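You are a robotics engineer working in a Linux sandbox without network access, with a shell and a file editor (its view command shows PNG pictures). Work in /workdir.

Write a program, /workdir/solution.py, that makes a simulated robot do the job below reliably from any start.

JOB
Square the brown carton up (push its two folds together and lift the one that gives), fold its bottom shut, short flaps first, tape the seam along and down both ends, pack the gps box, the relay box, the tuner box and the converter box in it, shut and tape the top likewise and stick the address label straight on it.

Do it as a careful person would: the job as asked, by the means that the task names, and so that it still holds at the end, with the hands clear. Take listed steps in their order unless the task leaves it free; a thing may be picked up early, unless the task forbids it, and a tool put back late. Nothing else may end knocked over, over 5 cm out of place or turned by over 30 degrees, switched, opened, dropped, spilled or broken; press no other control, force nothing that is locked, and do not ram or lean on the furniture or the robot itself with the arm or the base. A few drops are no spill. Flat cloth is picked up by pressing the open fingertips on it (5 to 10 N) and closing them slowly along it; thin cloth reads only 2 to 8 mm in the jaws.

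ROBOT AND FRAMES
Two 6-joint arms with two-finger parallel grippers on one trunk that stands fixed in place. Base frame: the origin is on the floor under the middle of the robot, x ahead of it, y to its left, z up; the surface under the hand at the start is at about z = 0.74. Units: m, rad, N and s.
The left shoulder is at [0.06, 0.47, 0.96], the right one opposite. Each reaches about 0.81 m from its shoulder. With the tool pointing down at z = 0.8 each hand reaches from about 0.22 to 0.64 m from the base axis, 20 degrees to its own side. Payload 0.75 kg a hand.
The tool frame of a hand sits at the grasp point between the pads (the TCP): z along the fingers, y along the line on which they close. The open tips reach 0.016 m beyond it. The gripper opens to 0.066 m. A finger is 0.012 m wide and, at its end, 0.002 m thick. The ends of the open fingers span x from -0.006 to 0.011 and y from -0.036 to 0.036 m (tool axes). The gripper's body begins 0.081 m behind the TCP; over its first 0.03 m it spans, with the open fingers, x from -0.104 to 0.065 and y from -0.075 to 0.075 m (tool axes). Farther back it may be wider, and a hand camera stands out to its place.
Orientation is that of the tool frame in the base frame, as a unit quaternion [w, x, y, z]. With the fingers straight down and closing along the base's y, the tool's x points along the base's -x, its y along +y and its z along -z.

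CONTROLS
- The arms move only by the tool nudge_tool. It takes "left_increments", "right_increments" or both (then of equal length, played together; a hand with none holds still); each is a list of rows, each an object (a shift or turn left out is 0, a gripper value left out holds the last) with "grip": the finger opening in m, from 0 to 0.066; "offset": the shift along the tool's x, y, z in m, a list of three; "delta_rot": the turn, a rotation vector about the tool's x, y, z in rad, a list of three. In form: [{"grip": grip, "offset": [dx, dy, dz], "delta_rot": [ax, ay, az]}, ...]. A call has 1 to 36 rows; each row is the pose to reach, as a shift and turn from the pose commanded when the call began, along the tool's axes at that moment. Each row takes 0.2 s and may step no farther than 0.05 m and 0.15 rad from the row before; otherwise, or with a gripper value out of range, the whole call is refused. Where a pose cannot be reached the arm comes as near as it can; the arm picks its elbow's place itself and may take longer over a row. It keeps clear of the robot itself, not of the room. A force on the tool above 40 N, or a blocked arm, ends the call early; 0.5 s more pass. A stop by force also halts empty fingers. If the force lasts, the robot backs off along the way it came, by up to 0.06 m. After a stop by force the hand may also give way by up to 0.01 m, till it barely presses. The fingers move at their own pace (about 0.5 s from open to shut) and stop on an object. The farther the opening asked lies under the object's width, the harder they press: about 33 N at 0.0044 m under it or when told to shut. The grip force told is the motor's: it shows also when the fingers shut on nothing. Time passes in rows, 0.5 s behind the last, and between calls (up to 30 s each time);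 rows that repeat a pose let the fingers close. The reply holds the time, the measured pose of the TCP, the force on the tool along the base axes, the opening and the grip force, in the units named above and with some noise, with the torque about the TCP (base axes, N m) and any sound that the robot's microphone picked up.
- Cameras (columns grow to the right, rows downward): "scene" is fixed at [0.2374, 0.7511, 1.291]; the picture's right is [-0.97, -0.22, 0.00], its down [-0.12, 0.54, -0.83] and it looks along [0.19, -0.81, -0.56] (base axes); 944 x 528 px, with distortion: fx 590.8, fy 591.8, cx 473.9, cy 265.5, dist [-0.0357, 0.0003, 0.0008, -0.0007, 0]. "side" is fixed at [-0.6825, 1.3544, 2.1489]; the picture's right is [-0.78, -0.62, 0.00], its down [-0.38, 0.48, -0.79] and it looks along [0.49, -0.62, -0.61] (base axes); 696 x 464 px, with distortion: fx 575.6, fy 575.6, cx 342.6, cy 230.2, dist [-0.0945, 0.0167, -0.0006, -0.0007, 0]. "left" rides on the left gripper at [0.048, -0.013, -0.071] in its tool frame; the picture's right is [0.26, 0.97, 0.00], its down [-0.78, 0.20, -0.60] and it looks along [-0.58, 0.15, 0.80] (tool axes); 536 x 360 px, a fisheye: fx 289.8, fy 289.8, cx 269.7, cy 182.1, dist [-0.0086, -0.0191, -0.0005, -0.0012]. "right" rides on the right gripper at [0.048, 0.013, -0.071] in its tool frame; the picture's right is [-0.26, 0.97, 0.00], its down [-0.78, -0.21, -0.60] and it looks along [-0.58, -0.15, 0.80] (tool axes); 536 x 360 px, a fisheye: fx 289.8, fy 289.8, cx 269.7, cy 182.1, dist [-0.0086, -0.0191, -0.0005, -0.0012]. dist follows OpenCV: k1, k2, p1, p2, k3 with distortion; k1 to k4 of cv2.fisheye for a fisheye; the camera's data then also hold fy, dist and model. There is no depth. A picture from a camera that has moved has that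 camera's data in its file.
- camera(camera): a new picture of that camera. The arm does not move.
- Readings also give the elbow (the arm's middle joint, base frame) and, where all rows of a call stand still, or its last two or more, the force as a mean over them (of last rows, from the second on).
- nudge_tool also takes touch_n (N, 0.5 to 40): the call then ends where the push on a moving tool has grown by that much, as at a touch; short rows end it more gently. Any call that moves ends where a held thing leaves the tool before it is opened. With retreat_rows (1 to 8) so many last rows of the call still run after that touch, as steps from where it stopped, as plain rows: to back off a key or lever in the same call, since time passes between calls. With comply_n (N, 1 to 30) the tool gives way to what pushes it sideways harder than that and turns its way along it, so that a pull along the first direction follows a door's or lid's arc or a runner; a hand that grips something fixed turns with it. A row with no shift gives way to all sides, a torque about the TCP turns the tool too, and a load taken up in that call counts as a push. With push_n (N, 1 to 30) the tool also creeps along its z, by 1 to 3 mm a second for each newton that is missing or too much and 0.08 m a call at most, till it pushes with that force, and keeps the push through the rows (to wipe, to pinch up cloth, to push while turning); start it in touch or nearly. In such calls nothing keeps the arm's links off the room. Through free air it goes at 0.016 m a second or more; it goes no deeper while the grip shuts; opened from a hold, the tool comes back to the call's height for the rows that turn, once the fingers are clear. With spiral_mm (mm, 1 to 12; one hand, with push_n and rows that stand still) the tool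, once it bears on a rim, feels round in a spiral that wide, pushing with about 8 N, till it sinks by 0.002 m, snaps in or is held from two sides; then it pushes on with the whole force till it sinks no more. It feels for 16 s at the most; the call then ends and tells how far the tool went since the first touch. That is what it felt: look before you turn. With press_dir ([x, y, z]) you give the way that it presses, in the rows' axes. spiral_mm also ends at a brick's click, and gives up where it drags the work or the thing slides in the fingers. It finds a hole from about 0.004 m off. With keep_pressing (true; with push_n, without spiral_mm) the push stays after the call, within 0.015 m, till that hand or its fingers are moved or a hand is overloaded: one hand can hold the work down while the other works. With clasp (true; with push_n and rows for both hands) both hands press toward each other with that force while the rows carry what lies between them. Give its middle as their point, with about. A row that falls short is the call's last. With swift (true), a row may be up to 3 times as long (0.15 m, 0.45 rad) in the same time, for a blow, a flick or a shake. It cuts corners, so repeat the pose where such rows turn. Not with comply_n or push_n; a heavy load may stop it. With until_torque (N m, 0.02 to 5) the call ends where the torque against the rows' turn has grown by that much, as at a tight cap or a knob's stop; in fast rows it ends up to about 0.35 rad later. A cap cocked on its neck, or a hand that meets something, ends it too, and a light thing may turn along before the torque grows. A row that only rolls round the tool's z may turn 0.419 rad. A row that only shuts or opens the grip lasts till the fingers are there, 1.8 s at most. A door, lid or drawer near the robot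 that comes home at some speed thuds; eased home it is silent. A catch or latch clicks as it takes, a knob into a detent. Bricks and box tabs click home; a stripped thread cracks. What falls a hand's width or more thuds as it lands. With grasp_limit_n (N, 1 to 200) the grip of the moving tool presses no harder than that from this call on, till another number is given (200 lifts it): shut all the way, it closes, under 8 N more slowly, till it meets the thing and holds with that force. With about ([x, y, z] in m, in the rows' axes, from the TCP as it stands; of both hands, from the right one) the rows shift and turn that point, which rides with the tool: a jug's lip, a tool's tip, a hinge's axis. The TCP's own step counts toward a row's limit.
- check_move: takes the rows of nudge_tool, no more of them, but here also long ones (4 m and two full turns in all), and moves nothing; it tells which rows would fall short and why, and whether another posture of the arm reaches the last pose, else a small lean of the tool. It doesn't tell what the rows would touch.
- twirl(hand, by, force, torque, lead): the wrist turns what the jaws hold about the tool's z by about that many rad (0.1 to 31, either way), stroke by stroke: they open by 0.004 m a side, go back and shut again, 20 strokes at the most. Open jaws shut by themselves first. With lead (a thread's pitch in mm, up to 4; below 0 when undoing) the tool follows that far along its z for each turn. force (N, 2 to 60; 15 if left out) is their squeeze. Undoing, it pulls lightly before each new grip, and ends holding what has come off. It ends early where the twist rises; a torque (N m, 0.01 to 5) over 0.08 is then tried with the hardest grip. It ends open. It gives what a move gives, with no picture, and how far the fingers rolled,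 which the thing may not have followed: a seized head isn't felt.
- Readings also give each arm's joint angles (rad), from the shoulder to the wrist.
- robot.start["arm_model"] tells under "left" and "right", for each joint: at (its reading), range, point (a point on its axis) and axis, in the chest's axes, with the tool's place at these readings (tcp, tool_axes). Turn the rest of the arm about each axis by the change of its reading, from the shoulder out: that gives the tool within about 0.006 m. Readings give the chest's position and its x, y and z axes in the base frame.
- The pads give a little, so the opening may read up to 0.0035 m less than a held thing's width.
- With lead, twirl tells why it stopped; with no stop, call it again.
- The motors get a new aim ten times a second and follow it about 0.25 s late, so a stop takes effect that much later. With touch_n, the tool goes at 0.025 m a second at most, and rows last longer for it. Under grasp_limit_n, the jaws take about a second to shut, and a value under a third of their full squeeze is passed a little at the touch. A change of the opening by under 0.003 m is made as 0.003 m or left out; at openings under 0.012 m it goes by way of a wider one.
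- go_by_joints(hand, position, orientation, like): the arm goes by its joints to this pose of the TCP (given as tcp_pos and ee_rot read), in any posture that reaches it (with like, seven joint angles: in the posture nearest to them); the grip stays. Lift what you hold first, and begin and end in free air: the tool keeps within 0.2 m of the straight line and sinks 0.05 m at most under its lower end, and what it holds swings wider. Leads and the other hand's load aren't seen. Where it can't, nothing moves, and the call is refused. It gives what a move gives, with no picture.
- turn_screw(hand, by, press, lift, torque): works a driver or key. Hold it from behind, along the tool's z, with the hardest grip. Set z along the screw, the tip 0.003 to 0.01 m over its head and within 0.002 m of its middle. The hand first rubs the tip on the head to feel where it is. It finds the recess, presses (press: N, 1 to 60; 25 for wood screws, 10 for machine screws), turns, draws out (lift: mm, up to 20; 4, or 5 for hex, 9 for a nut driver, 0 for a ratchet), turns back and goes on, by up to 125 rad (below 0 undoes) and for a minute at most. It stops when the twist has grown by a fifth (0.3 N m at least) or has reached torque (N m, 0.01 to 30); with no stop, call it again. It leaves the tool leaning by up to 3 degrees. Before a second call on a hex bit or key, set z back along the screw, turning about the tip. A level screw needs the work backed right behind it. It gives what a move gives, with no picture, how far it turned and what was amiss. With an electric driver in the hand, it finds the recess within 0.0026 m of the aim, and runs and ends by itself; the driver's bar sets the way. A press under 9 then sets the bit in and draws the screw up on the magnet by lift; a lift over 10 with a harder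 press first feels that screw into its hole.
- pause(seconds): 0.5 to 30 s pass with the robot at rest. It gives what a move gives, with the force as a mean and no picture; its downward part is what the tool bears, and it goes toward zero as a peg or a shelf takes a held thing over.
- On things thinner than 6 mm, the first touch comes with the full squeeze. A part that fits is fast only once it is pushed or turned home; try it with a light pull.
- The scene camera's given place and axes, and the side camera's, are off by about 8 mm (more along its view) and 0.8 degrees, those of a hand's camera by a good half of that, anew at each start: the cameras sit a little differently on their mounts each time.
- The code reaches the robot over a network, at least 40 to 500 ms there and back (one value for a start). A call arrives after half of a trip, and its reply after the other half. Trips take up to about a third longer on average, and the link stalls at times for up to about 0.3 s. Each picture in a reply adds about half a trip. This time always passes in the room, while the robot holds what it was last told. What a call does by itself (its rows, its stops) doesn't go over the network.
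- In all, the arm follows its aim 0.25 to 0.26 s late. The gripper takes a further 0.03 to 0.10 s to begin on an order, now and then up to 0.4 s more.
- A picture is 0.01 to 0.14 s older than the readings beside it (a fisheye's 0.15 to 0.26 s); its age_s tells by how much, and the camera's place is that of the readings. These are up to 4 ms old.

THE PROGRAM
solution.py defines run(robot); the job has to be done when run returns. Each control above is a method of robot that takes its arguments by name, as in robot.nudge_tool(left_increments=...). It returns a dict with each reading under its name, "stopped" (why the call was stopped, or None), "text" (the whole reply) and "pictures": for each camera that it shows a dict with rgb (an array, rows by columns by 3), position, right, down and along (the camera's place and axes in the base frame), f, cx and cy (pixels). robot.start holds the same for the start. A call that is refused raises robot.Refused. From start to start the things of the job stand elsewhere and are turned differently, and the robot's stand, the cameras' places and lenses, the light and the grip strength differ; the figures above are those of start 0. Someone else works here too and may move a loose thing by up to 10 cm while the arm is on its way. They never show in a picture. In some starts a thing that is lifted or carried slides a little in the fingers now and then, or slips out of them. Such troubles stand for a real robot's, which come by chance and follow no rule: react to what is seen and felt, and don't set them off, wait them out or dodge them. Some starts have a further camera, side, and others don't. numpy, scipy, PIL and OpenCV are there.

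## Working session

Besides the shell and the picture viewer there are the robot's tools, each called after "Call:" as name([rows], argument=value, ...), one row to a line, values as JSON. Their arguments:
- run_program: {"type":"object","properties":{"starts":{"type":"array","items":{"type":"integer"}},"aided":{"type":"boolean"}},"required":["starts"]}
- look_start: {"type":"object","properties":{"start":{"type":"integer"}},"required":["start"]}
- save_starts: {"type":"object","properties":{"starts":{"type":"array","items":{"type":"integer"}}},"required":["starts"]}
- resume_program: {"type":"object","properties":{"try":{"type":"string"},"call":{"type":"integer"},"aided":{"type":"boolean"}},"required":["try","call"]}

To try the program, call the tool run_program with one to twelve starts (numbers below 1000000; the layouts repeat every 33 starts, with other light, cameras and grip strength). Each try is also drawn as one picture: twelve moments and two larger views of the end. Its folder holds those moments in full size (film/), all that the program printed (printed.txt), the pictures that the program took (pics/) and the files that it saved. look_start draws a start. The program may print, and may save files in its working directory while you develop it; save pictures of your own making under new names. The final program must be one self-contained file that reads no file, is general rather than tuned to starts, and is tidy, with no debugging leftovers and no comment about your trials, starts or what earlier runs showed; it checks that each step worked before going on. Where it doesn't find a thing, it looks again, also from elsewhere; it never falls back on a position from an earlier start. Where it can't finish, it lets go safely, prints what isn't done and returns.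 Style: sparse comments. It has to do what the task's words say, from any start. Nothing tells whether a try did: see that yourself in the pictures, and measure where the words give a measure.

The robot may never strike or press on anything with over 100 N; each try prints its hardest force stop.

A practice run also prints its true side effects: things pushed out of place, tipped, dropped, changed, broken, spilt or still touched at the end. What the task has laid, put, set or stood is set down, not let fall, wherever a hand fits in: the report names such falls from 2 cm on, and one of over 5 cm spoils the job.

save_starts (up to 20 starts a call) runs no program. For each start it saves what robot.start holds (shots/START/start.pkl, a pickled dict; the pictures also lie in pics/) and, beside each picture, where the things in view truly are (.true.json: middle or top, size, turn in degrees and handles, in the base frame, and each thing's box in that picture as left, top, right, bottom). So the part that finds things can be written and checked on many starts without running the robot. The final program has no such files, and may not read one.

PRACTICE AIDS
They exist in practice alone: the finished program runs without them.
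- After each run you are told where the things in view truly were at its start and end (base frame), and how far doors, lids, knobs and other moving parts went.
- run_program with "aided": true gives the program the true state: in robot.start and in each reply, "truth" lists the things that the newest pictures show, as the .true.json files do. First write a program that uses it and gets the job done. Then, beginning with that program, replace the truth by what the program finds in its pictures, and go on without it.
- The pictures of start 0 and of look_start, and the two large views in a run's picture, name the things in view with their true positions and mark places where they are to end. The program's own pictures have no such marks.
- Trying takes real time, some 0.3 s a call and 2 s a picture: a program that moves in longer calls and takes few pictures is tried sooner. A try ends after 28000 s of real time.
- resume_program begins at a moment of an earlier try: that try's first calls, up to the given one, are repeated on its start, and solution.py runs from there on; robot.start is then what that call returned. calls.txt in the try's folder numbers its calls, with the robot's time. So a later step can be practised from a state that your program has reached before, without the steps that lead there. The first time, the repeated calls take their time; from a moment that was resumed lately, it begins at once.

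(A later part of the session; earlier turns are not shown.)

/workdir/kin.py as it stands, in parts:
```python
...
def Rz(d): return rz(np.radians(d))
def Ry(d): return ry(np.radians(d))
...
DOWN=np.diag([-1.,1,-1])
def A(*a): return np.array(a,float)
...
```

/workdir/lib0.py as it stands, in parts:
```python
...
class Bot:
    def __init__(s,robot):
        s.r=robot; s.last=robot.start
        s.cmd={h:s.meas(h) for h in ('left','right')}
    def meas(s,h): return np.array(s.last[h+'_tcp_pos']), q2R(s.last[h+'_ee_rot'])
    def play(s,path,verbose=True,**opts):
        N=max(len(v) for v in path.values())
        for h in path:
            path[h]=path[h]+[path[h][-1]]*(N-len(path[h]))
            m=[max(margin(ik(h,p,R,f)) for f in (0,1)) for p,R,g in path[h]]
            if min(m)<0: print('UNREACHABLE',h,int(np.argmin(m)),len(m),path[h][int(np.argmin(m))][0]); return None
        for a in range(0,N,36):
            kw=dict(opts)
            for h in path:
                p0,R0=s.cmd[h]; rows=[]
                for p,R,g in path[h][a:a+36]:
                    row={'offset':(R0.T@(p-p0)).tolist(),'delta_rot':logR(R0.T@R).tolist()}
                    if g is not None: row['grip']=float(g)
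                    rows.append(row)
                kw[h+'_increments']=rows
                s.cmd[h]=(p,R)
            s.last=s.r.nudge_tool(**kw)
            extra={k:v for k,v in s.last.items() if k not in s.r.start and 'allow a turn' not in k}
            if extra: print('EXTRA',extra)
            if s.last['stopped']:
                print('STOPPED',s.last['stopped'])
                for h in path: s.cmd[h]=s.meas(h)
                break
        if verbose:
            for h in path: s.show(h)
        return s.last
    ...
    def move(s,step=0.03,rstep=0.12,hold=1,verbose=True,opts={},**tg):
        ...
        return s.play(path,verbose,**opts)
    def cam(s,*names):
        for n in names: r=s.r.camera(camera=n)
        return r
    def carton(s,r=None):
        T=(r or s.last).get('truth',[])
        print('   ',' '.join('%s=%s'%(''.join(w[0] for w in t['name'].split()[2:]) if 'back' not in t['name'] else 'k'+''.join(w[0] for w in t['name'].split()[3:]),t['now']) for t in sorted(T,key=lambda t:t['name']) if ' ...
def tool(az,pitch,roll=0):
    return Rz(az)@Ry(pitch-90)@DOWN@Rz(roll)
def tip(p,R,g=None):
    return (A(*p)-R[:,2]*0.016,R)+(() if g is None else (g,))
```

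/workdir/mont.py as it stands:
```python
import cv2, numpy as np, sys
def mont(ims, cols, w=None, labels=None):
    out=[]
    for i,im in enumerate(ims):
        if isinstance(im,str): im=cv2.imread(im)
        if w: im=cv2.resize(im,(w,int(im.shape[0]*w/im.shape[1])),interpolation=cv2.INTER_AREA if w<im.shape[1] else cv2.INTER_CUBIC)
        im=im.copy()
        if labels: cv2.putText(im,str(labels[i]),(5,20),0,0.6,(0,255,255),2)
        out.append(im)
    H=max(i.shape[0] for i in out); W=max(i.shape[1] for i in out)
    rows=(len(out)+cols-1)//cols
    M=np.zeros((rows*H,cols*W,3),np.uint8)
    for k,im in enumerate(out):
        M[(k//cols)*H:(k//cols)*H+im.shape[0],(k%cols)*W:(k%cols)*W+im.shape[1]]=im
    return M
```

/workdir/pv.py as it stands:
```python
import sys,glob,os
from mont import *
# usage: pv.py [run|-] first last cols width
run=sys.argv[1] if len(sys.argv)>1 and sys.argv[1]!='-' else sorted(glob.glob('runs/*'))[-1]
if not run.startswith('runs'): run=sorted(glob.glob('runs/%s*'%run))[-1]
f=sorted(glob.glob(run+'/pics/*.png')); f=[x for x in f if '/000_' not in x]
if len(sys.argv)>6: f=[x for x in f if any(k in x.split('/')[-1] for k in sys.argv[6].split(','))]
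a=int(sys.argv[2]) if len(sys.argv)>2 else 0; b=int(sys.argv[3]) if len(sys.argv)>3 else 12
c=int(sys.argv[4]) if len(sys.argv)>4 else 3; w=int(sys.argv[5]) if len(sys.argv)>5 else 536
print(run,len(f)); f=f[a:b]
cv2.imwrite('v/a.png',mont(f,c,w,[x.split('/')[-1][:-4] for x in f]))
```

Call:
run_program(starts=[0], aided=true)

```text
start 0: the program ran to its end; ended at 20 s after 17 calls; force stops 0; side effects: pc carton back is still touched; pc carton left is still touched; picture: runs/007_start0/film.png
truly, at the start (base frame, m): brown carton middle [0.408, -0.013, 0.742], turned -90.0 degrees; gps box middle [0.335, 0.333, 0.76], turned -81.0 degrees; brown carton inside top [0.363, -0.013, 0.818], turned -90.0 degrees; relay box middle [0.357, 0.245, 0.757], turned -81.0 degrees; tuner box middle [0.456, 0.355, 0.756], turned -81.0 degrees; converter box middle [0.477, 0.264, 0.762], turned -81.0 degrees; address label middle [0.342, -0.528, 0.815], turned -90.0 degrees; black order tray middle [0.409, 0.299, 0.747], turned -81.0 degrees; brown carton front bottom flap middle [0.319, -0.013, 0.742], turned to 0.0 degrees (shut 90.0, open 0.0); brown carton left wall middle [0.408, 0.022, 0.748], turned to 2.0 degrees (shut 90.0, open 0.0); brown carton left bottom flap middle [0.323, 0.022, 0.748], turned to 0.0 degrees (shut 90.0, open 0.0); brown carton back bottom flap middle [0.319, -0.163, 0.751], turned to 0.0 degrees (shut 90.0, open 0.0); brown carton left top flap middle [0.493, 0.022, 0.748], turned to 0.0 degrees (shut 90.0, open 0.0); brown carton back wall middle [0.408, -0.163, 0.751], turned to 178.0 degrees (shut 90.0, open 0.0); brown carton front top flap middle [0.497, -0.013, 0.742], turned to 0.0 degrees (shut 90.0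, open 0.0); brown carton back top flap middle [0.497, -0.163, 0.751], turned to 0.0 degrees (shut 90.0, open 0.0)
truly, at the end (base frame, m): brown carton middle [0.425, -0.015, 0.751], turned -92.0 degrees; gps box middle [0.335, 0.333, 0.76], turned -81.0 degrees; brown carton inside top [0.38, -0.007, 0.828], turned -92.0 degrees; relay box middle [0.357, 0.245, 0.757], turned -81.0 degrees; tuner box middle [0.456, 0.355, 0.756], turned -81.0 degrees; converter box middle [0.477, 0.264, 0.762], turned -81.0 degrees; address label middle [0.342, -0.528, 0.815], turned -90.0 degrees; brown carton left wall middle [0.426, 0.021, 0.755], turned to 2.0 degrees (shut 90.0, open 0.0); brown carton left top flap middle [0.511, 0.019, 0.755], turned to 0.0 degrees (shut 90.0, open 0.0); red tape gun middle [0.438, -0.378, 0.769], turned 0.0 degrees; brown carton back wall middle [0.421, -0.163, 0.774], turned to 178.0 degrees (shut 90.0, open 0.0); brown carton left bottom flap middle [0.341, 0.023, 0.755], turned to 0.0 degrees (shut 90.0, open 0.0); brown carton front top flap middle [0.514, -0.017, 0.751], turned to 0.0 degrees (shut 90.0, open 0.0); brown carton back bottom flap middle [0.332, -0.161, 0.774], turned to 0.0 degrees (shut 90.0, open 0.0); brown carton front bottom flap middle [0.336, -0.012, 0.751], turned to 0.0 degrees (shut 90.0, open 0.0); brown carton back top flap middle [0.51, -0.165, 0.774], turned to 0.0 degrees (shut 90.0, open 0.0)
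truly, parts that move: brown carton front bottom flap turns from 90 (shut) to 0 (open) degrees: 0 at the start, 0 to 0 on the way, 0 at the end; brown carton left wall turns from 90 (shut) to 0 (open) degrees: 2 at the start, 2 to 2 on the way, 2 at the end; brown carton left bottom flap turns from 90 (shut) to 0 (open) degrees: 0 at the start, 0 to 0 on the way, 0 at the end; brown carton back bottom flap turns from 90 (shut) to 0 (open) degrees: 0 at the start, 0 to 0 on the way, 0 at the end; brown carton left top flap turns from 90 (shut) to 0 (open) degrees: 0 at the start, 0 to 0 on the way, 0 at the end; brown carton back wall turns from 90 (shut) to 0 (open) degrees: 178 at the start, 178 to 178 on the way, 178 at the end; brown carton front top flap turns from 90 (shut) to 0 (open) degrees: 0 at the start, 0 to 0 on the way, 0 at the end; brown carton back top flap turns from 90 (shut) to 0 (open) degrees: 0 at the start, 0 to 0 on the way, 0 at the end
left t 6.5 p [0.4115 0.1078 0.7621] err [ 3.5 -0.2  6.1] rerr [-0.3 -0.3 -0. ] F [-0.6, 0.5, 1.0] w 0.0
right t 6.5 p [ 0.4105 -0.2843  0.7606] err [2.5 3.7 4.6] rerr [ 0.7 -0.2 -0.1] F [-0.3, -0.4, 0.3] w 0.0
left t 8.8 p [0.4091 0.1024 0.7587] err [1.1 2.4 2.7] rerr [ 0.  -0.1 -0. ] F [-2.5, 4.3, 0.9] w 0.0
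right t 8.8 p [ 0.406  -0.2772  0.7612] err [-2.   0.8  1.2] rerr [0.5 0.3 0.1] F [-3.3, -2.6, 1.0] w 0.0
    kbf=0.0 kw=178.0 fbf=0.0 ftf=0.0 lbf=0.0 ltf=0.0 lw=2.0 rbf=-0.0 [([0.408, -0.013, 0.742], -90.0, 0)]
left t 10.3 p [0.4107 0.0974 0.7583] err [2.7 5.4 2.3] rerr [0.3 0.  0.2] F [-5.5, 7.0, 3.6] w 0.0
right t 10.3 p [ 0.4064 -0.2723  0.7629] err [-1.6 -4.3  0.9] rerr [ 0.2  0.5 -0.5] F [-3.0, -5.8, 0.6] w 0.0
    kbf=0.0 ktf=0.0 kw=178.0 ftf=0.0 lbf=0.0 ltf=0.0 lw=2.0 rbf=-0.0 [([0.409, -0.014, 0.742], -90.0, 0)]
left t 11.8 p [0.4154 0.0965 0.7582] err [ 7.4 12.5  2.2] rerr [0.9 0.2 0.5] F [-4.7, 10.6, 7.1] w 0.0
right t 11.8 p [ 0.4095 -0.2725  0.7631] err [  1.5 -14.5  -0.9] rerr [-0.3  0.7 -1.4] F [-4.5, -9.8, 1.9] w 0.0
    kbf=0.0 ktf=0.0 kw=178.0 ftf=0.0 lbf=0.0 ltf=0.0 lw=2.0 rbf=-0.0 [([0.413, -0.015, 0.742], -90.0, 0)]
left t 13.3 p [0.4211 0.0963 0.7583] err [13.1 20.3  2.3] rerr [1.4 0.2 0.8] F [-6.7, 16.4, 8.3] w 0.0
right t 13.3 p [ 0.4137 -0.2721  0.7631] err [  5.7 -24.1  -2.9] rerr [-0.9  0.9 -2.3] F [-4.1, -14.7, 2.4] w 0.0
    kbf=0.0 ktf=0.0 kw=178.0 ftf=0.0 lbf=0.0 ltf=0.0 lw=2.0 rbf=-0.0 [([0.418, -0.015, 0.742], -91.0, 0)]
left t 14.8 p [0.4276 0.0965 0.7579] err [19.6 28.5  1.9] rerr [2.1 0.3 1. ] F [-8.5, 21.0, 10.3] w 0.0
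right t 14.8 p [ 0.4175 -0.2713  0.7648] err [  9.5 -33.3  -3.2] rerr [-1.5  1.  -2.9] F [-4.4, -19.1, 1.6] w 0.0
    kbf=0.0 ktf=0.0 kw=178.0 ftf=0.0 lbf=0.0 ltf=0.0 lw=2.0 rbf=-0.0 [([0.424, -0.015, 0.742], -91.0, 0)]
right t 17.0 p [ 0.4178 -0.2712  0.7655] err [  9.8 -33.6  -5.6] rerr [-1.6  1.3 -3. ] F [-2.5, -17.6, 0.7] w 0.0
    kbf=0.0 ktf=0.0 kw=178.0 fbf=0.0 ftf=0.0 lbf=0.0 ltf=0.0 lw=2.0 [([0.424, -0.015, 0.742], -91.0, 0)]
right t 18.3 p [ 0.4146 -0.2715  0.7697] err [  6.6 -35.2 -14.3] rerr [-2.2  2.2 -3.2] F [-0.2, -14.3, -3.4] w 0.0
    kbf=0.0 ktf=0.0 kw=178.0 fbf=0.0 ftf=0.0 lbf=0.0 ltf=0.0 lw=2.0 [([0.424, -0.015, 0.744], -92.0, 1)]
right t 19.9 p [ 0.4174 -0.269   0.7951] err [  9.4 -37.9 -14.2] rerr [-2.2  2.1 -4. ] F [0.3, -15.8, -1.6] w 0.0
    kbf=0.0 ktf=0.0 kw=178.0 fbf=0.0 ftf=0.0 lbf=0.0 ltf=0.0 lw=2.0 [([0.425, -0.015, 0.751], -92.0, 5)]
```

```bash
cd /workdir; python3 pv.py - 0 6 3 640
```

```text
runs/007_start0 6
```

View /workdir/v/a.png

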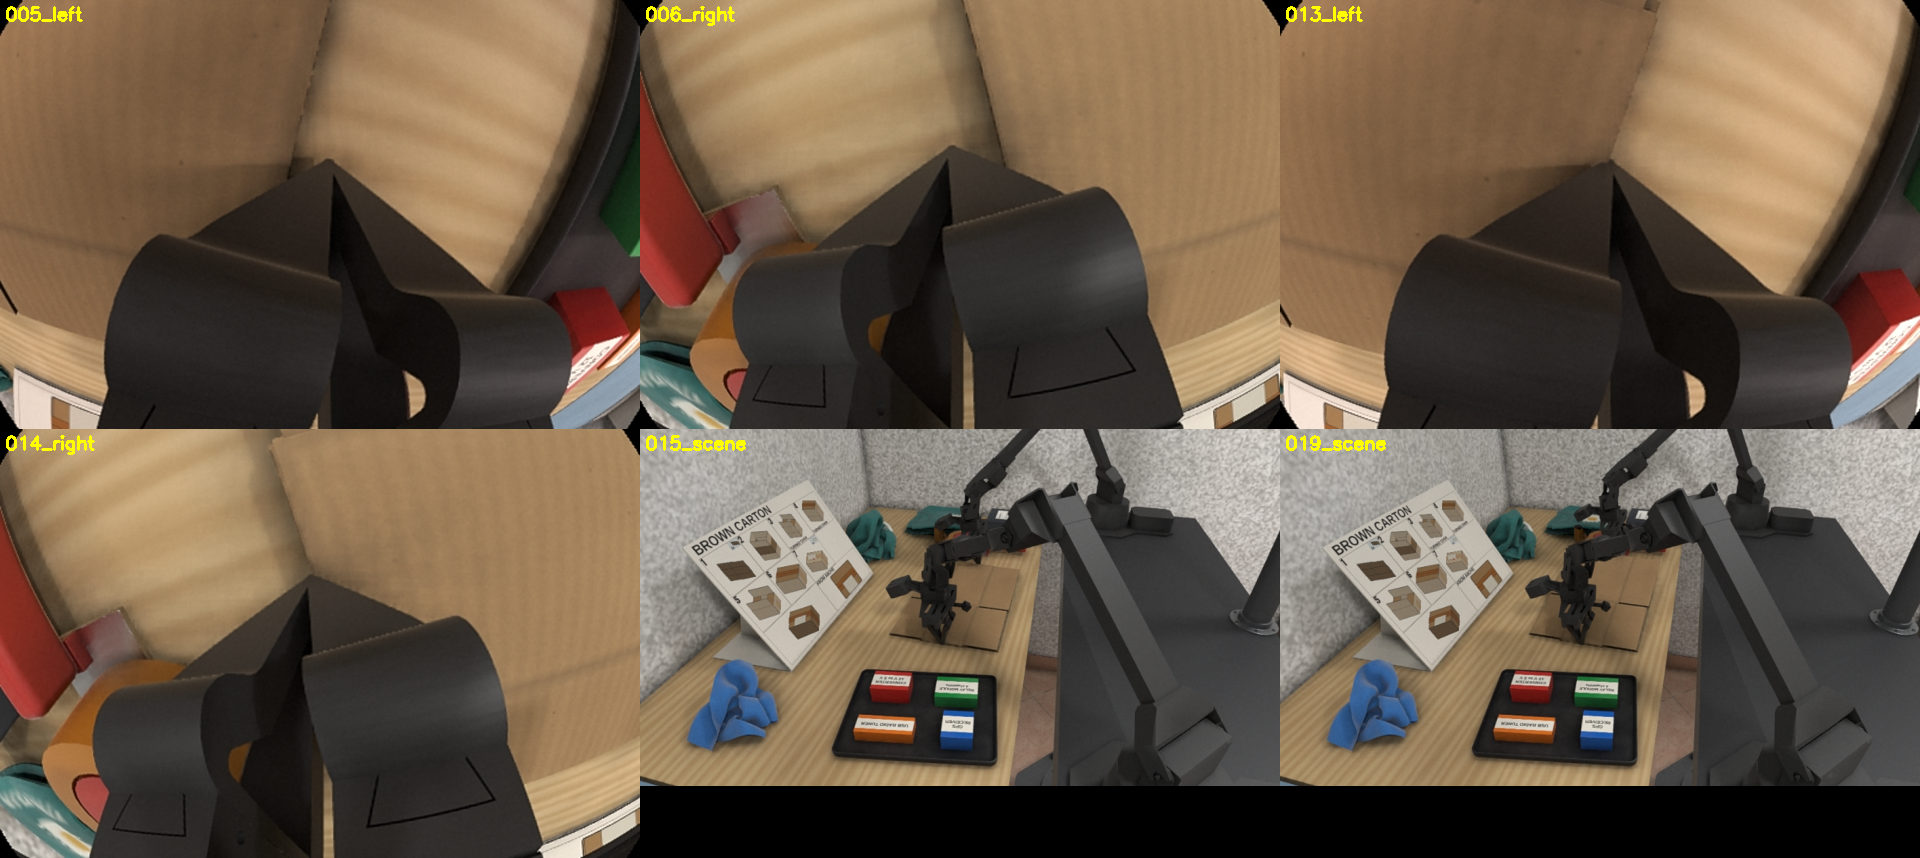

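```bash
cd /workdir; python3 - <<'E'
s=open('lib0.py').read()
s=s.replace("""            extra={k""","""            s.log.append(({k:v for k,v in s.last.items() if k not in('text','pictures')},dict(s.cmd)))
            extra={k""").replace("s.r=robot;","s.r=robot; s.log=[];")
s=s.replace("    def cam(s","""    def save(s):
        import pickle; pickle.dump(s.log,open('log.pkl','wb'))
    def cam(s""")
open('lib0.py','w').write(s)
E
cat kin.py lib0.py > solution.py; cat >> solution.py <<'E'
def run(robot):
    b=Bot(robot)
    L,Rr='left','right'
    RL=DOWN; RR=DOWN
    b.move(left=tip((0.408,0.108,0.86),RL,0.0),right=tip((0.408,-0.285,0.90),RR,0.0),verbose=False)
    b.move(left=tip((0.408,0.108,0.77),RL),right=tip((0.408,-0.288,0.77),RR),verbose=False); 
    b.move(left=tip((0.408,0.108,0.74),RL),right=tip((0.408,-0.288,0.74),RR),step=0.01); 
    b.cam('scene')
    for y in (0.02,0.03,0.04,0.05,0.06,0.07,0.08,0.09):
        e=y-0.015
        b.move(left=tip((0.408-e*0.5,0.108-y*0.8,0.741),RL),right=tip((0.408-e*0.3,-0.288+y,0.742+y*0.45),RR),step=0.005,verbose=y>0.045); b.carton()
        if b.last['stopped']: break
    b.cam('scene')
    b.save()
E
```

```text
(no output)
```

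Call:
run_program(starts=[0], aided=true)

```text
start 0: the program ran to its end; ended at 18 s after 12 calls; force stops 0; side effects: none; picture: runs/008_start0/film.png
truly, at the start (base frame, m): brown carton middle [0.408, -0.013, 0.742], turned -90.0 degrees; gps box middle [0.335, 0.333, 0.76], turned -81.0 degrees; brown carton inside top [0.363, -0.013, 0.818], turned -90.0 degrees; relay box middle [0.357, 0.245, 0.757], turned -81.0 degrees; tuner box middle [0.456, 0.355, 0.756], turned -81.0 degrees; converter box middle [0.477, 0.264, 0.762], turned -81.0 degrees; address label middle [0.342, -0.528, 0.815], turned -90.0 degrees; black order tray middle [0.409, 0.299, 0.747], turned -81.0 degrees; brown carton front bottom flap middle [0.319, -0.013, 0.742], turned to 0.0 degrees (shut 90.0, open 0.0); brown carton left wall middle [0.408, 0.022, 0.748], turned to 2.0 degrees (shut 90.0, open 0.0); brown carton left bottom flap middle [0.323, 0.022, 0.748], turned to 0.0 degrees (shut 90.0, open 0.0); brown carton back bottom flap middle [0.319, -0.163, 0.751], turned to 0.0 degrees (shut 90.0, open 0.0); brown carton left top flap middle [0.493, 0.022, 0.748], turned to 0.0 degrees (shut 90.0, open 0.0); brown carton back wall middle [0.408, -0.163, 0.751], turned to 178.0 degrees (shut 90.0, open 0.0); brown carton front top flap middle [0.497, -0.013, 0.742], turned to 0.0 degrees (shut 90.0, open 0.0); brown carton back top flap middle [0.497, -0.163, 0.751], turned to 0.0 degrees (shut 90.0, open 0.0)
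truly, at the end (base frame, m): brown carton middle [0.415, -0.016, 0.742], turned -90.0 degrees; gps box middle [0.335, 0.333, 0.76], turned -81.0 degrees; brown carton inside top [0.37, -0.015, 0.818], turned -90.0 degrees; relay box middle [0.357, 0.245, 0.757], turned -81.0 degrees; tuner box middle [0.456, 0.355, 0.756], turned -81.0 degrees; converter box middle [0.477, 0.264, 0.762], turned -81.0 degrees; address label middle [0.342, -0.528, 0.815], turned -90.0 degrees; brown carton left wall middle [0.415, 0.019, 0.748], turned to 2.0 degrees (shut 90.0, open 0.0); red tape gun middle [0.438, -0.378, 0.769], turned 0.0 degrees; brown carton back wall middle [0.414, -0.166, 0.751], turned to 178.0 degrees (shut 90.0, open 0.0); brown carton left top flap middle [0.5, 0.019, 0.748], turned to 0.0 degrees (shut 90.0, open 0.0); brown carton left bottom flap middle [0.33, 0.02, 0.748], turned to 0.0 degrees (shut 90.0, open 0.0); brown carton back bottom flap middle [0.325, -0.165, 0.751], turned to 0.0 degrees (shut 90.0, open 0.0); brown carton front top flap middle [0.504, -0.016, 0.742], turned to 0.0 degrees (shut 90.0, open 0.0); brown carton front bottom flap middle [0.326, -0.015, 0.742], turned to 0.0 degrees (shut 90.0, open 0.0); brown carton back top flap middle [0.502, -0.166, 0.751], turned to 0.0 degrees (shut 90.0, open 0.0)
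truly, parts that move: brown carton front bottom flap turns from 90 (shut) to 0 (open) degrees: 0 at the start, 0 to 0 on the way, 0 at the end; brown carton left wall turns from 90 (shut) to 0 (open) degrees: 2 at the start, 2 to 2 on the way, 2 at the end; brown carton left bottom flap turns from 90 (shut) to 0 (open) degrees: 0 at the start, 0 to 0 on the way, 0 at the end; brown carton back bottom flap turns from 90 (shut) to 0 (open) degrees: 0 at the start, 0 to 0 on the way, 0 at the end; brown carton left top flap turns from 90 (shut) to 0 (open) degrees: 0 at the start, 0 to 0 on the way, 0 at the end; brown carton back wall turns from 90 (shut) to 0 (open) degrees: 178 at the start, 178 to 178 on the way, 178 at the end; brown carton front top flap turns from 90 (shut) to 0 (open) degrees: 0 at the start, 0 to 0 on the way, 0 at the end; brown carton back top flap turns from 90 (shut) to 0 (open) degrees: 0 at the start, 0 to 0 on the way, 0 at the end
left t 6.5 p [0.4114 0.1079 0.7621] err [ 3.4 -0.1  6.1] rerr [-0.2 -0.3 -0. ] F [-0.4, 0.4, 1.0] w 0.0
right t 6.5 p [ 0.4105 -0.2843  0.7607] err [2.5 3.7 4.7] rerr [ 0.7 -0.2 -0.1] F [-0.3, -0.4, 0.3] w 0.0
    kbf=0.0 ktf=0.0 kw=178.0 fbf=0.0 ftf=0.0 lbf=0.0 ltf=0.0 lw=2.0 [([0.409, -0.014, 0.742], -90.0, 0)]
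    kbf=0.0 ktf=0.0 kw=178.0 fbf=0.0 ftf=0.0 lbf=0.0 ltf=0.0 lw=2.0 [([0.409, -0.015, 0.743], -90.0, 0)]
    kbf=0.0 ktf=0.0 kw=178.0 fbf=0.0 ftf=0.0 lbf=0.0 ltf=0.0 lw=2.0 [([0.41, -0.015, 0.743], -90.0, 1)]
left t 13.4 p [0.4109 0.0958 0.7591] err [20.4 27.8  2.1] rerr [1.7 0.3 1.5] F [-6.9, 19.7, 10.0] w 0.0
right t 13.4 p [ 0.405  -0.2714  0.7707] err [  7.5 -33.4  -9.8] rerr [-1.7  1.7 -2.8] F [-1.3, -15.9, -1.0] w 0.0
    kbf=0.0 ktf=0.0 kw=178.0 fbf=0.0 ftf=0.0 lbf=0.0 ltf=0.0 lw=2.0 [([0.411, -0.015, 0.744], -90.0, 1)]
left t 14.9 p [0.4121 0.0954 0.7589] err [26.6 35.4  1.9] rerr [2.4 0.5 1.9] F [-7.7, 24.5, 11.6] w 0.0
right t 14.9 p [ 0.4061 -0.2712  0.7737] err [ 11.6 -43.2 -11.3] rerr [-2.3  1.9 -3.3] F [-1.2, -19.9, -1.3] w 0.0
    kbf=0.0 ktf=0.0 kw=178.0 fbf=0.0 ftf=0.0 lbf=0.0 ltf=0.0 lw=2.0 [([0.412, -0.015, 0.745], -90.0, 2)]
left t 16.5 p [0.4134 0.0954 0.7588] err [32.9 43.4  1.8] rerr [2.9 0.3 2.6] F [-9.5, 28.2, 15.2] w 0.0
right t 16.5 p [ 0.4086 -0.2705  0.7775] err [ 17.1 -52.5 -12. ] rerr [-3.   2.1 -3.8] F [-1.7, -24.7, -0.4] w 0.0
    kbf=0.0 ktf=0.0 kw=178.0 fbf=0.0 ftf=0.0 lbf=0.0 ltf=0.0 lw=2.0 [([0.414, -0.015, 0.746], -90.0, 2)]
EXTRA {'stops so far': 1, 'stopped in row 4 (right hand)': 'the arm was blocked (hand on something outside); the commanded pose is now the measured one'}
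STOPPED stopped in row 4 (right hand): the arm was blocked (hand on something outside); the commanded pose is now the measured one
left t 18.0 p [0.4145 0.0956 0.7592] err [0. 0. 0.] rerr [0. 0. 0.] F [-1.7, 2.2, -0.3] w 0.0
right t 18.0 p [ 0.4086 -0.2713  0.7803] err [0. 0. 0.] rerr [0. 0. 0.] F [0.9, -0.7, -0.4] w 0.0
    kbf=0.0 ktf=0.0 kw=178.0 fbf=0.0 ftf=0.0 lbf=0.0 ltf=0.0 lw=2.0 [([0.415, -0.016, 0.742], -90.0, 0)]
```

```bash
cd /workdir
python3 - <<'E'
s=open('lib0.py').read()
s=s.replace("""'now' in t),[""","""'now' in t and abs(t['now'])>0.5),[""")
s+='''
def servo(b,n=2,gain=1.0,tol=0.001,**tg):
    b.move(verbose=False,**tg)
    for i in range(n):
        new={}
        for h,(p,R,*g) in tg.items():
            e=p-b.meas(h)[0]
            if np.linalg.norm(e)>tol: new[h]=(b.cmd[h][0]+e*gain,R)
        if not new: break
        b.move(verbose=False,hold=0,**new)
    for h in tg: print(h,'servo err',((b.meas(h)[0]-tg[h][0])*1e3).round(1))
'''
open('lib0.py','w').write(s)
E
cat kin.py lib0.py > solution.py; cat >> solution.py <<'E'
def run(robot):
    b=Bot(robot)
    L,Rr='left','right'
    b.move(left=(A(0.36,0.12,0.93),tool(-90,55),0.066),right=(A(0.36,-0.04,0.96),tool(90,90,0),0.0),verbose=False)
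    b.cam(L)
    b.move(right=(A(0.36,-0.04,0.96),tool(90,90,90),0.0),verbose=False); b.cam(L)
    b.move(right=(A(0.36,-0.04,0.96),tool(90,90,90),0.066),verbose=False,hold=3); b.cam(L)
    RL=tool(-90,55,-90); RR=tool(90,65)
    b.move(left=tip((0.408,0.108,0.86),RL,0.0),right=tip((0.39,-0.29,0.90),RR,0.0),verbose=False)
    b.move(left=tip((0.408,0.108,0.77),RL),right=tip((0.39,-0.29,0.77),RR),verbose=False); 
    b.move(left=tip((0.408,0.108,0.738),RL),right=tip((0.39,-0.29,0.742),RR),step=0.01); 
    b.cam('scene','right','left')
    b.move(left=tip((0.408,0.095,0.738),RL),step=0.01); 
    for z in (0.744,0.746,0.748,0.750):
        servo(b,right=tip((0.39,-0.288,z),RR))
        p0=b.cmd[Rr][0]; pl=b.cmd[L][0]
        b.move(right=(p0+A(0,0.025,0.002),RR),left=(pl+A(0,-0.005,0),RL),step=0.005); b.carton()
        b.move(right=(p0+A(-0.005,0.04,0.008),RR),left=(pl+A(-0.005,-0.015,0),RL),step=0.005); b.carton()
        if max(t['now'] for t in b.last['truth'] if 'left wall' in t['name'])>4: break
        b.move(right=(p0,RR),left=(pl,RL),step=0.01,verbose=False)
    b.cam('scene')
    b.save()
E
```

```text
(no output)
```

Call:
run_program(starts=[0], aided=true)

```text
start 0: the program ran to its end; ended at 56 s after 38 calls; force stops 0; side effects: pc carton is still touched; picture: runs/009_start0/film.png
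truly, at the start (base frame, m): brown carton middle [0.408, -0.013, 0.742], turned -90.0 degrees; gps box middle [0.335, 0.333, 0.76], turned -81.0 degrees; brown carton inside top [0.363, -0.013, 0.818], turned -90.0 degrees; relay box middle [0.357, 0.245, 0.757], turned -81.0 degrees; tuner box middle [0.456, 0.355, 0.756], turned -81.0 degrees; converter box middle [0.477, 0.264, 0.762], turned -81.0 degrees; address label middle [0.342, -0.528, 0.815], turned -90.0 degrees; black order tray middle [0.409, 0.299, 0.747], turned -81.0 degrees; brown carton front bottom flap middle [0.319, -0.013, 0.742], turned to 0.0 degrees (shut 90.0, open 0.0); brown carton left wall middle [0.408, 0.022, 0.748], turned to 2.0 degrees (shut 90.0, open 0.0); brown carton left bottom flap middle [0.323, 0.022, 0.748], turned to 0.0 degrees (shut 90.0, open 0.0); brown carton back bottom flap middle [0.319, -0.163, 0.751], turned to 0.0 degrees (shut 90.0, open 0.0); brown carton left top flap middle [0.493, 0.022, 0.748], turned to 0.0 degrees (shut 90.0, open 0.0); brown carton back wall middle [0.408, -0.163, 0.751], turned to 178.0 degrees (shut 90.0, open 0.0); brown carton front top flap middle [0.497, -0.013, 0.742], turned to 0.0 degrees (shut 90.0, open 0.0); brown carton back top flap middle [0.497, -0.163, 0.751], turned to 0.0 degrees (shut 90.0, open 0.0)
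truly, at the end (base frame, m): brown carton middle [0.41, -0.023, 0.744], turned -91.0 degrees; gps box middle [0.335, 0.333, 0.76], turned -81.0 degrees; brown carton inside top [0.366, -0.023, 0.82], turned -91.0 degrees; relay box middle [0.357, 0.245, 0.757], turned -81.0 degrees; tuner box middle [0.456, 0.355, 0.756], turned -81.0 degrees; converter box middle [0.477, 0.264, 0.762], turned -81.0 degrees; address label middle [0.342, -0.528, 0.815], turned -90.0 degrees; brown carton left wall middle [0.411, 0.012, 0.751], turned to 2.0 degrees (shut 90.0, open 0.0); brown carton right wall middle [0.406, -0.208, 0.743], turned to 2.0 degrees (shut 90.0, open 0.0); red tape gun middle [0.438, -0.378, 0.769], turned 0.0 degrees; brown carton left bottom flap middle [0.326, 0.014, 0.751], turned to 0.0 degrees (shut 90.0, open 0.0); brown carton back wall middle [0.407, -0.173, 0.75], turned to 178.0 degrees (shut 90.0, open 0.0); brown carton right bottom flap middle [0.321, -0.206, 0.743], turned to 0.0 degrees (shut 90.0, open 0.0); brown carton right top flap middle [0.491, -0.21, 0.743], turned to 0.0 degrees (shut 90.0, open 0.0); brown carton left top flap middle [0.496, 0.01, 0.751], turned to 0.0 degrees (shut 90.0, open 0.0); brown carton front bottom flap middle [0.321, -0.021, 0.744], turned to 0.0 degrees (shut 90.0, open 0.0)
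truly, parts that move: brown carton front bottom flap turns from 90 (shut) to 0 (open) degrees: 0 at the start, 0 to 0 on the way, 0 at the end; brown carton left wall turns from 90 (shut) to 0 (open) degrees: 2 at the start, 2 to 2.1 on the way, 2 at the end; brown carton left bottom flap turns from 90 (shut) to 0 (open) degrees: 0 at the start, 0 to 0 on the way, 0 at the end; brown carton back bottom flap turns from 90 (shut) to 0 (open) degrees: 0 at the start, 0 to 0 on the way, 0 at the end; brown carton left top flap turns from 90 (shut) to 0 (open) degrees: 0 at the start, 0 to 0 on the way, 0 at the end; brown carton back wall turns from 90 (shut) to 0 (open) degrees: 178 at the start, 177.9 to 178 on the way, 178 at the end; brown carton front top flap turns from 90 (shut) to 0 (open) degrees: 0 at the start, 0 to 0 on the way, 0 at the end; brown carton back top flap turns from 90 (shut) to 0 (open) degrees: 0 at the start, 0 to 0 on the way, 0 at the end
 ] F [-0.9, 0.0, 2.5] w 0.0
left t 20.0 p [0.411  0.1101 0.7563] err [3.  5.9 5.2] rerr [-0.3  0.2  0.4] F [-6.6, 8.9, 10.8] w 0.0
right servo err [0.1 1.4 0.6]
right t 25.1 p [ 0.3947 -0.2876  0.7593] err [  4.1 -14.1  -0. ] rerr [ 0.3  0.2 -2.2] F [-3.2, -9.6, 2.1] w 0.0
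left t 25.1 p [0.4145 0.1079 0.7561] err [6.5 8.7 5. ] rerr [-0.2  0.1  1.1] F [-4.2, 8.6, 6.8] w 0.0
    kw=178.0 lw=2.0 rw=2.0 [([0.409, -0.014, 0.742], -91.0, 0)]
right t 26.9 p [ 0.3943 -0.2858  0.7583] err [  8.7 -27.3  -7. ] rerr [-0.4  0.9 -3.9] F [0.2, -16.3, -1.7] w 0.0
left t 26.9 p [0.4183 0.1085 0.7561] err [15.3 19.3  5. ] rerr [0.1 0.  1.9] F [-6.2, 17.4, 12.4] w 0.0
    kw=177.9 lw=2.1 rw=2.1 [([0.412, -0.013, 0.742], -92.0, 0)]
right servo err [-2.3 -0.9 -1.9]
right t 33.9 p [ 0.3915 -0.2895  0.7604] err [ -0.4 -14.5  -5.9] rerr [-0.1  1.2 -2.1] F [-1.8, -9.3, -1.2] w 0.0
left t 33.9 p [0.4163 0.1059 0.7561] err [8.3 6.7 5. ] rerr [-0.3 -0.2  1.3] F [-3.3, 7.9, 8.2] w 0.0
    kw=178.0 lw=2.0 rw=2.0 [([0.411, -0.016, 0.742], -91.0, 0)]
right t 35.6 p [ 0.392  -0.2822  0.765 ] err [  5.1 -22.2  -7.3] rerr [-0.4  1.1 -3.2] F [1.5, -16.7, 3.3] w 0.0
left t 35.6 p [0.4177 0.1063 0.7561] err [14.7 17.1  5. ] rerr [-0.  -0.1  1.8] F [-5.3, 16.5, 14.2] w 0.0
    kw=178.0 lw=2.0 rw=2.0 [([0.411, -0.016, 0.742], -92.0, 0)]
right servo err [-0.2  0.2 -0.5]
right t 42.7 p [ 0.3908 -0.2881  0.7626] err [  2.7 -12.6   2.3] rerr [ 0.4  0.4 -2. ] F [-4.7, -10.2, 5.2] w 0.0
left t 42.7 p [0.4103 0.0984 0.7561] err [ 2.3 -0.8  5. ] rerr [-0.5 -0.   0.4] F [-2.9, 3.4, 7.1] w 0.0
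    kw=178.0 lw=2.0 rw=2.0 [([0.41, -0.023, 0.744], -91.0, 1)]
right t 44.5 p [ 0.3918 -0.2871  0.7624] err [  8.7 -26.6  -3.9] rerr [-0.1  0.7 -3.7] F [-1.1, -16.7, 6.4] w 0.0
left t 44.5 p [0.4104 0.0986 0.756 ] err [7.4 9.4 4.9] rerr [-0.3  0.2  0.7] F [-7.3, 12.2, 12.0] w 0.0
    kw=178.0 lw=2.0 rw=2.0 [([0.41, -0.022, 0.744], -91.0, 1)]
right servo err [0.6 0.6 0.3]
right t 51.5 p [ 0.3912 -0.2707  0.7692] err [-5.2  2.2 -1.5] rerr [ 0.6  0.8 -0.1] F [-2.6, -0.2, -0.2] w 0.0
left t 51.5 p [0.4102 0.0987 0.7561] err [ 2.2 -0.5  5. ] rerr [-0.5 -0.   0.4] F [-1.5, 1.1, 4.3] w 0.0
    kw=178.0 lw=2.0 rw=2.0 [([0.41, -0.023, 0.744], -91.0, 1)]
right t 53.2 p [ 0.385  -0.2564  0.7705] err [-6.4  1.5 -6.2] rerr [ 0.2  1.5 -0.2] F [1.4, 1.2, -3.3] w 0.0
left t 53.2 p [0.4103 0.0985 0.756 ] err [7.3 9.3 4.9] rerr [-0.3  0.2  0.9] F [-6.3, 12.0, 14.1] w 0.0
    kw=178.0 lw=2.0 rw=2.0 [([0.41, -0.023, 0.744], -91.0, 1)]
```

```bash
cd /workdir; python3 pv.py - 0 7 3 640
```

```text
runs/009_start0 7
```

View /workdir/v/a.png

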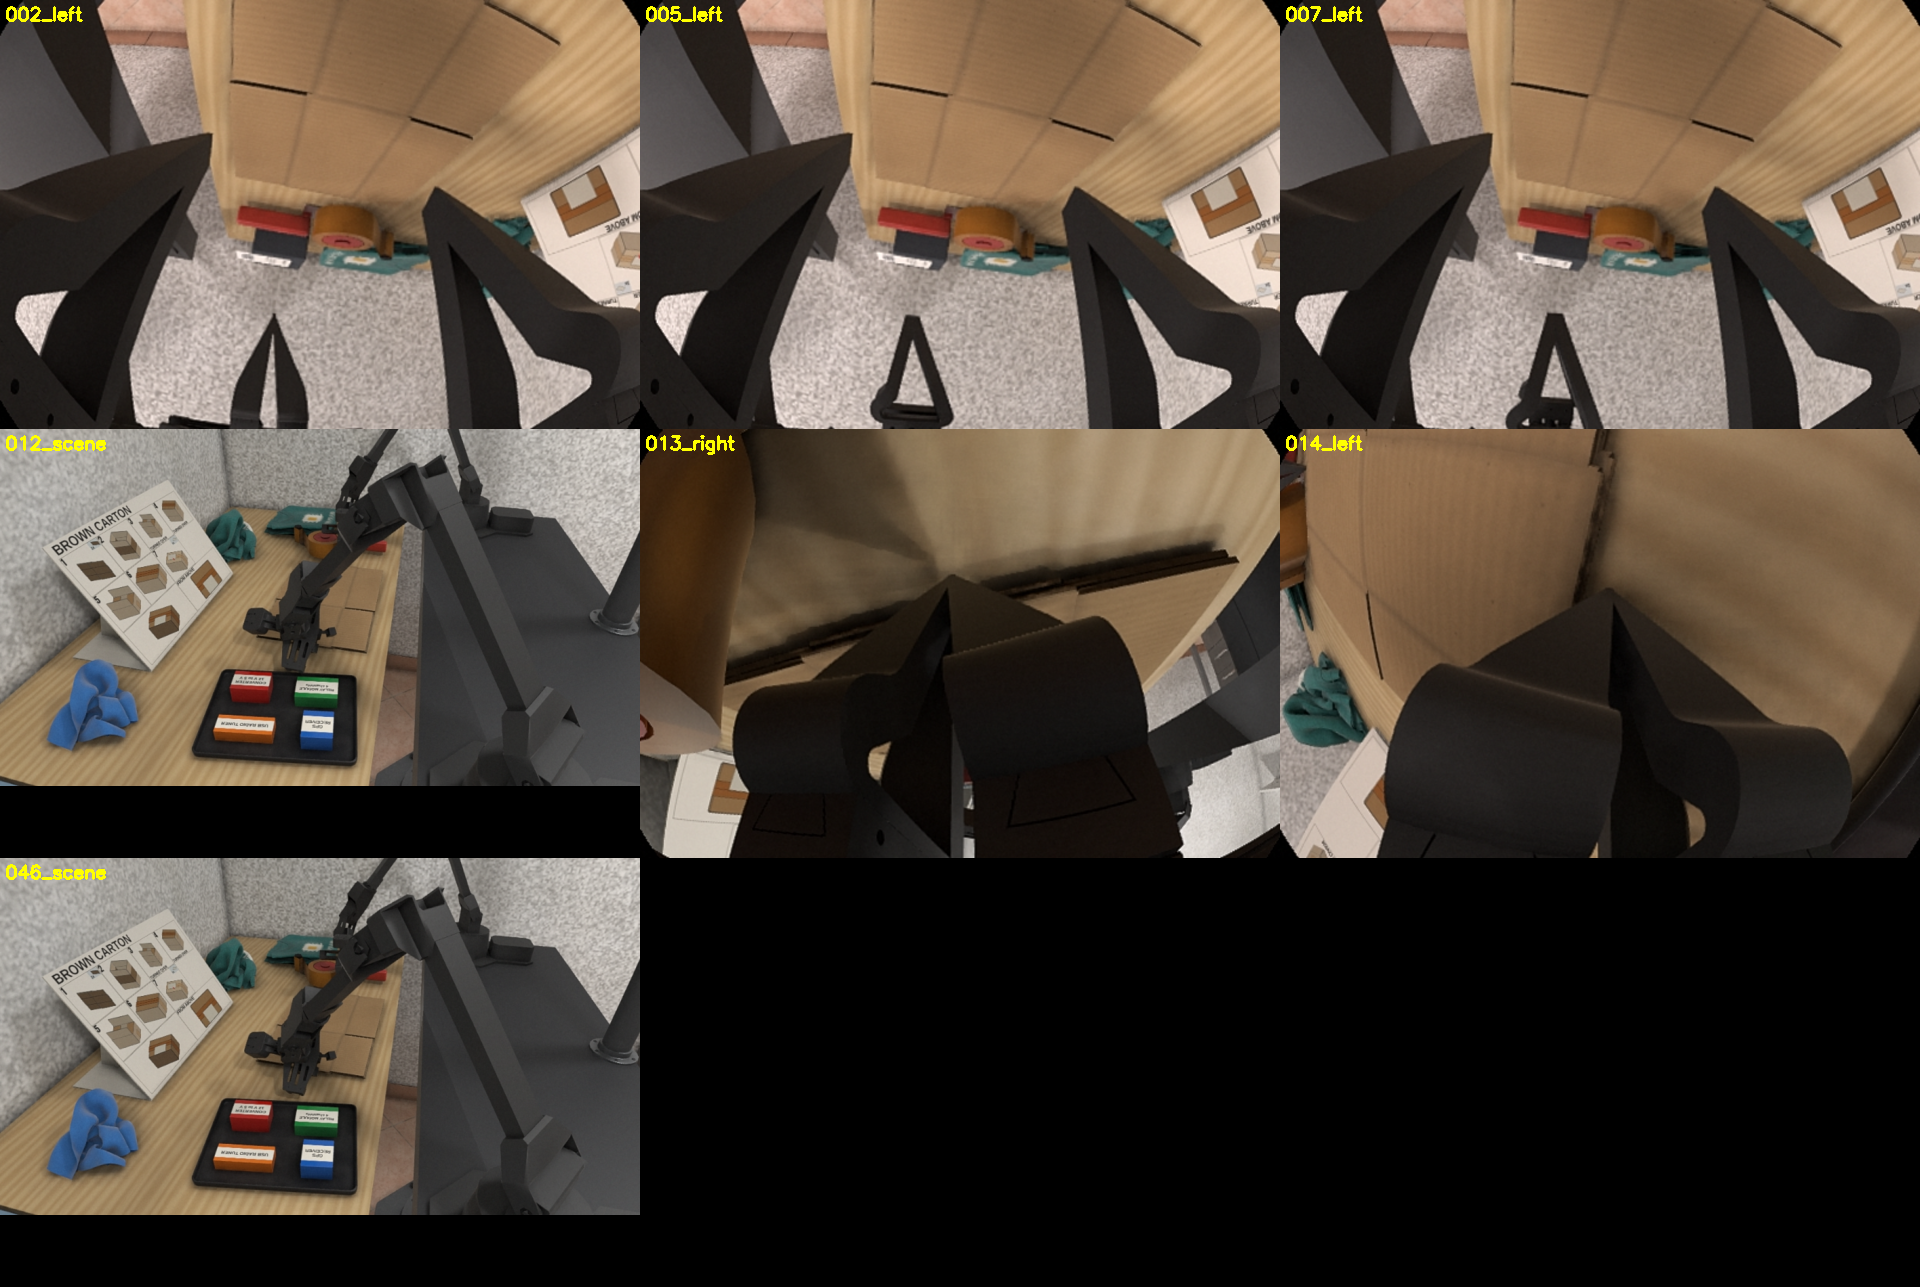

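```bash
cd /workdir; cat kin.py lib0.py > solution.py; cat >> solution.py <<'E'
def run(robot):
    b=Bot(robot)
    L,Rr='left','right'
    RL=Ry(-30)@tool(-90,90,180)@Rz(0); RR=tool(90,75)
    RL=tool(0,60,90)
    b.move(left=tip((0.28,0.0,0.86),RL,0.0),right=tip((0.39,-0.29,0.90),RR,0.0),verbose=False)
    servo(b,left=tip((0.283,0.0,0.755),RL),right=tip((0.39,-0.29,0.77),RR))
    b.cam(L)
    b.move(left=(b.cmd[L][0]-A(0,0,0.016),RL),right=tip((0.39,-0.29,0.742),RR),step=0.005); 
    b.cam(L,'scene')
    b.move(left=(b.cmd[L][0]+A(0.004,0,-0.002),RL),right=tip((0.39,-0.270,0.742),RR),step=0.005); 
    b.cam(L,Rr)
    for th in (5,10,20,30):
        t=np.radians(th); r=0.14
        b.move(right=tip((0.39,-0.123-r*np.cos(t),0.738+r*np.sin(t)),tool(90,75-th*0.5)),step=0.005); b.carton()
    b.cam(L,'scene')
    b.save()
E
```

```text
(no output)
```

Call:
run_program(starts=[0], aided=true)

```text
start 0: the program ran to its end; ended at 19 s after 17 calls; force stops 0; side effects: none; picture: runs/010_start0/film.png
truly, at the start (base frame, m): brown carton middle [0.408, -0.013, 0.742], turned -90.0 degrees; gps box middle [0.335, 0.333, 0.76], turned -81.0 degrees; brown carton inside top [0.363, -0.013, 0.818], turned -90.0 degrees; relay box middle [0.357, 0.245, 0.757], turned -81.0 degrees; tuner box middle [0.456, 0.355, 0.756], turned -81.0 degrees; converter box middle [0.477, 0.264, 0.762], turned -81.0 degrees; address label middle [0.342, -0.528, 0.815], turned -90.0 degrees; black order tray middle [0.409, 0.299, 0.747], turned -81.0 degrees; brown carton front bottom flap middle [0.319, -0.013, 0.742], turned to 0.0 degrees (shut 90.0, open 0.0); brown carton left wall middle [0.408, 0.022, 0.748], turned to 2.0 degrees (shut 90.0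, open 0.0); brown carton left bottom flap middle [0.323, 0.022, 0.748], turned to 0.0 degrees (shut 90.0, open 0.0); brown carton back bottom flap middle [0.319, -0.163, 0.751], turned to 0.0 degrees (shut 90.0, open 0.0); brown carton left top flap middle [0.493, 0.022, 0.748], turned to 0.0 degrees (shut 90.0, open 0.0); brown carton back wall middle [0.408, -0.163, 0.751], turned to 178.0 degrees (shut 90.0, open 0.0); brown carton front top flap middle [0.497, -0.013, 0.742], turned to 0.0 degrees (shut 90.0, open 0.0); brown carton back top flap middle [0.497, -0.163, 0.751], turned to 0.0 degrees (shut 90.0, open 0.0)
truly, at the end (base frame, m): brown carton middle [0.408, -0.013, 0.742], turned -90.0 degrees; gps box middle [0.335, 0.333, 0.76], turned -81.0 degrees; brown carton inside top [0.363, -0.013, 0.818], turned -90.0 degrees; relay box middle [0.357, 0.245, 0.757], turned -81.0 degrees; tuner box middle [0.456, 0.355, 0.756], turned -81.0 degrees; converter box middle [0.477, 0.264, 0.762], turned -81.0 degrees; address label middle [0.342, -0.528, 0.815], turned -90.0 degrees; brown carton left bottom flap middle [0.323, 0.022, 0.748], turned to 0.0 degrees (shut 90.0, open 0.0); brown carton front bottom flap middle [0.319, -0.013, 0.742], turned to 0.0 degrees (shut 90.0, open 0.0); brown carton right wall middle [0.408, -0.198, 0.744], turned to 2.0 degrees (shut 90.0, open 0.0); brown carton back wall middle [0.408, -0.163, 0.751], turned to 178.0 degrees (shut 90.0, open 0.0); brown carton right bottom flap middle [0.323, -0.198, 0.744], turned to -0.0 degrees (shut 90.0, open 0.0); brown carton left wall middle [0.408, 0.022, 0.748], turned to 2.0 degrees (shut 90.0, open 0.0); brown carton back bottom flap middle [0.319, -0.163, 0.751], turned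 to 0.0 degrees (shut 90.0, open 0.0); brown carton right top flap middle [0.493, -0.198, 0.744], turned to -0.0 degrees (shut 90.0, open 0.0); red tape gun middle [0.438, -0.378, 0.769], turned 0.0 degrees
truly, parts that move: brown carton front bottom flap turns from 90 (shut) to 0 (open) degrees: 0 at the start, 0 to 0 on the way, 0 at the end; brown carton left wall turns from 90 (shut) to 0 (open) degrees: 2 at the start, 2 to 2 on the way, 2 at the end; brown carton left bottom flap turns from 90 (shut) to 0 (open) degrees: 0 at the start, 0 to 0 on the way, 0 at the end; brown carton back bottom flap turns from 90 (shut) to 0 (open) degrees: 0 at the start, 0 to 0 on the way, 0 at the end; brown carton left top flap turns from 90 (shut) to 0 (open) degrees: 0 at the start, 0 to 0 on the way, 0 at the end; brown carton back wall turns from 90 (shut) to 0 (open) degrees: 178 at the start, 178 to 178 on the way, 178 at the end; brown carton front top flap turns from 90 (shut) to 0 (open) degrees: 0 at the start, 0 to 0 on the way, 0 at the end; brown carton back top flap turns from 90 (shut) to 0 (open) degrees: 0 at the start, 0 to 0 on the way, 0 at the end
EXTRA {'left hand out of reach, approached as far as the arm can': "row 4 (row 4: the arm would meet the robot's body; short by 0.013 m and 0.0 rad)"}
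EXTRA {'left hand out of reach, approached as far as the arm can': "row 1 (row 1: the arm would meet the robot's body; short by 0.019 m and 0.0 rad)"}
EXTRA {'left hand out of reach, approached as far as the arm can': "row 1 (row 1: the arm would meet the robot's body; short by 0.02 m and 0.0 rad)"}
left servo err [-0.9 -0.6 38.9]
right servo err [0.7 1.5 7.9]
EXTRA {'left hand out of reach, approached as far as the arm can': "row 1 (row 1: the arm would meet the robot's body; short by 0.004 m and 0.0 rad)"}
left t 8.5 p [ 0.2742 -0.0005  0.8076] err [ -2.6  -2.1 133.3] rerr [-0.1 -0.6  0.1] F [-0.2, 0.0, 2.8] w 0.0
right t 8.5 p [ 0.3896 -0.2929  0.7931] err [-0.4  1.2 35.6] rerr [0.6 0.2 0.1] F [1.5, 0.3, -1.0] w 0.0
left t 10.9 p [ 0.2744 -0.0013  0.8073] err [ -6.4  -2.9 135. ] rerr [ 0.  -0.6 -0.4] F [-3.0, 4.0, 6.1] w 0.0
right t 10.9 p [ 0.3866 -0.2756  0.7933] err [-3.4 -1.5 35.8] rerr [ 0.4  0.5 -0. ] F [-2.6, -1.4, 1.2] w 0.0
right t 13.1 p [ 0.385  -0.2681  0.7961] err [-5.  -0.8 30.6] rerr [0.2 0.9 0.2] F [-0.2, 0.7, -1.8] w 0.0
    kw=178.0 lw=2.0 rw=2.0 [([0.408, -0.013, 0.742], -90.0, 0)]
right t 14.6 p [ 0.3872 -0.2659  0.807 ] err [-2.8  0.4 29.7] rerr [0.1 0.9 0.2] F [2.2, 0.7, -2.6] w 0.0
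    kw=178.0 lw=2.0 rw=2.0 [([0.408, -0.013, 0.742], -90.0, 0)]
right t 16.6 p [ 0.3883 -0.2599  0.8329] err [-1.7  1.4 32.5] rerr [0.2 0.6 0.1] F [3.6, 1.4, -1.7] w 0.0
    kw=178.0 lw=2.0 rw=2.0 [([0.408, -0.013, 0.742], -90.0, 0)]
right t 18.5 p [ 0.3882 -0.2515  0.8529] err [-1.8  0.7 31. ] rerr [0.1 0.5 0.1] F [3.0, 2.0, -1.3] w 0.0
    kw=178.0 lw=2.0 rw=2.0 [([0.408, -0.013, 0.742], -90.0, 0)]
```

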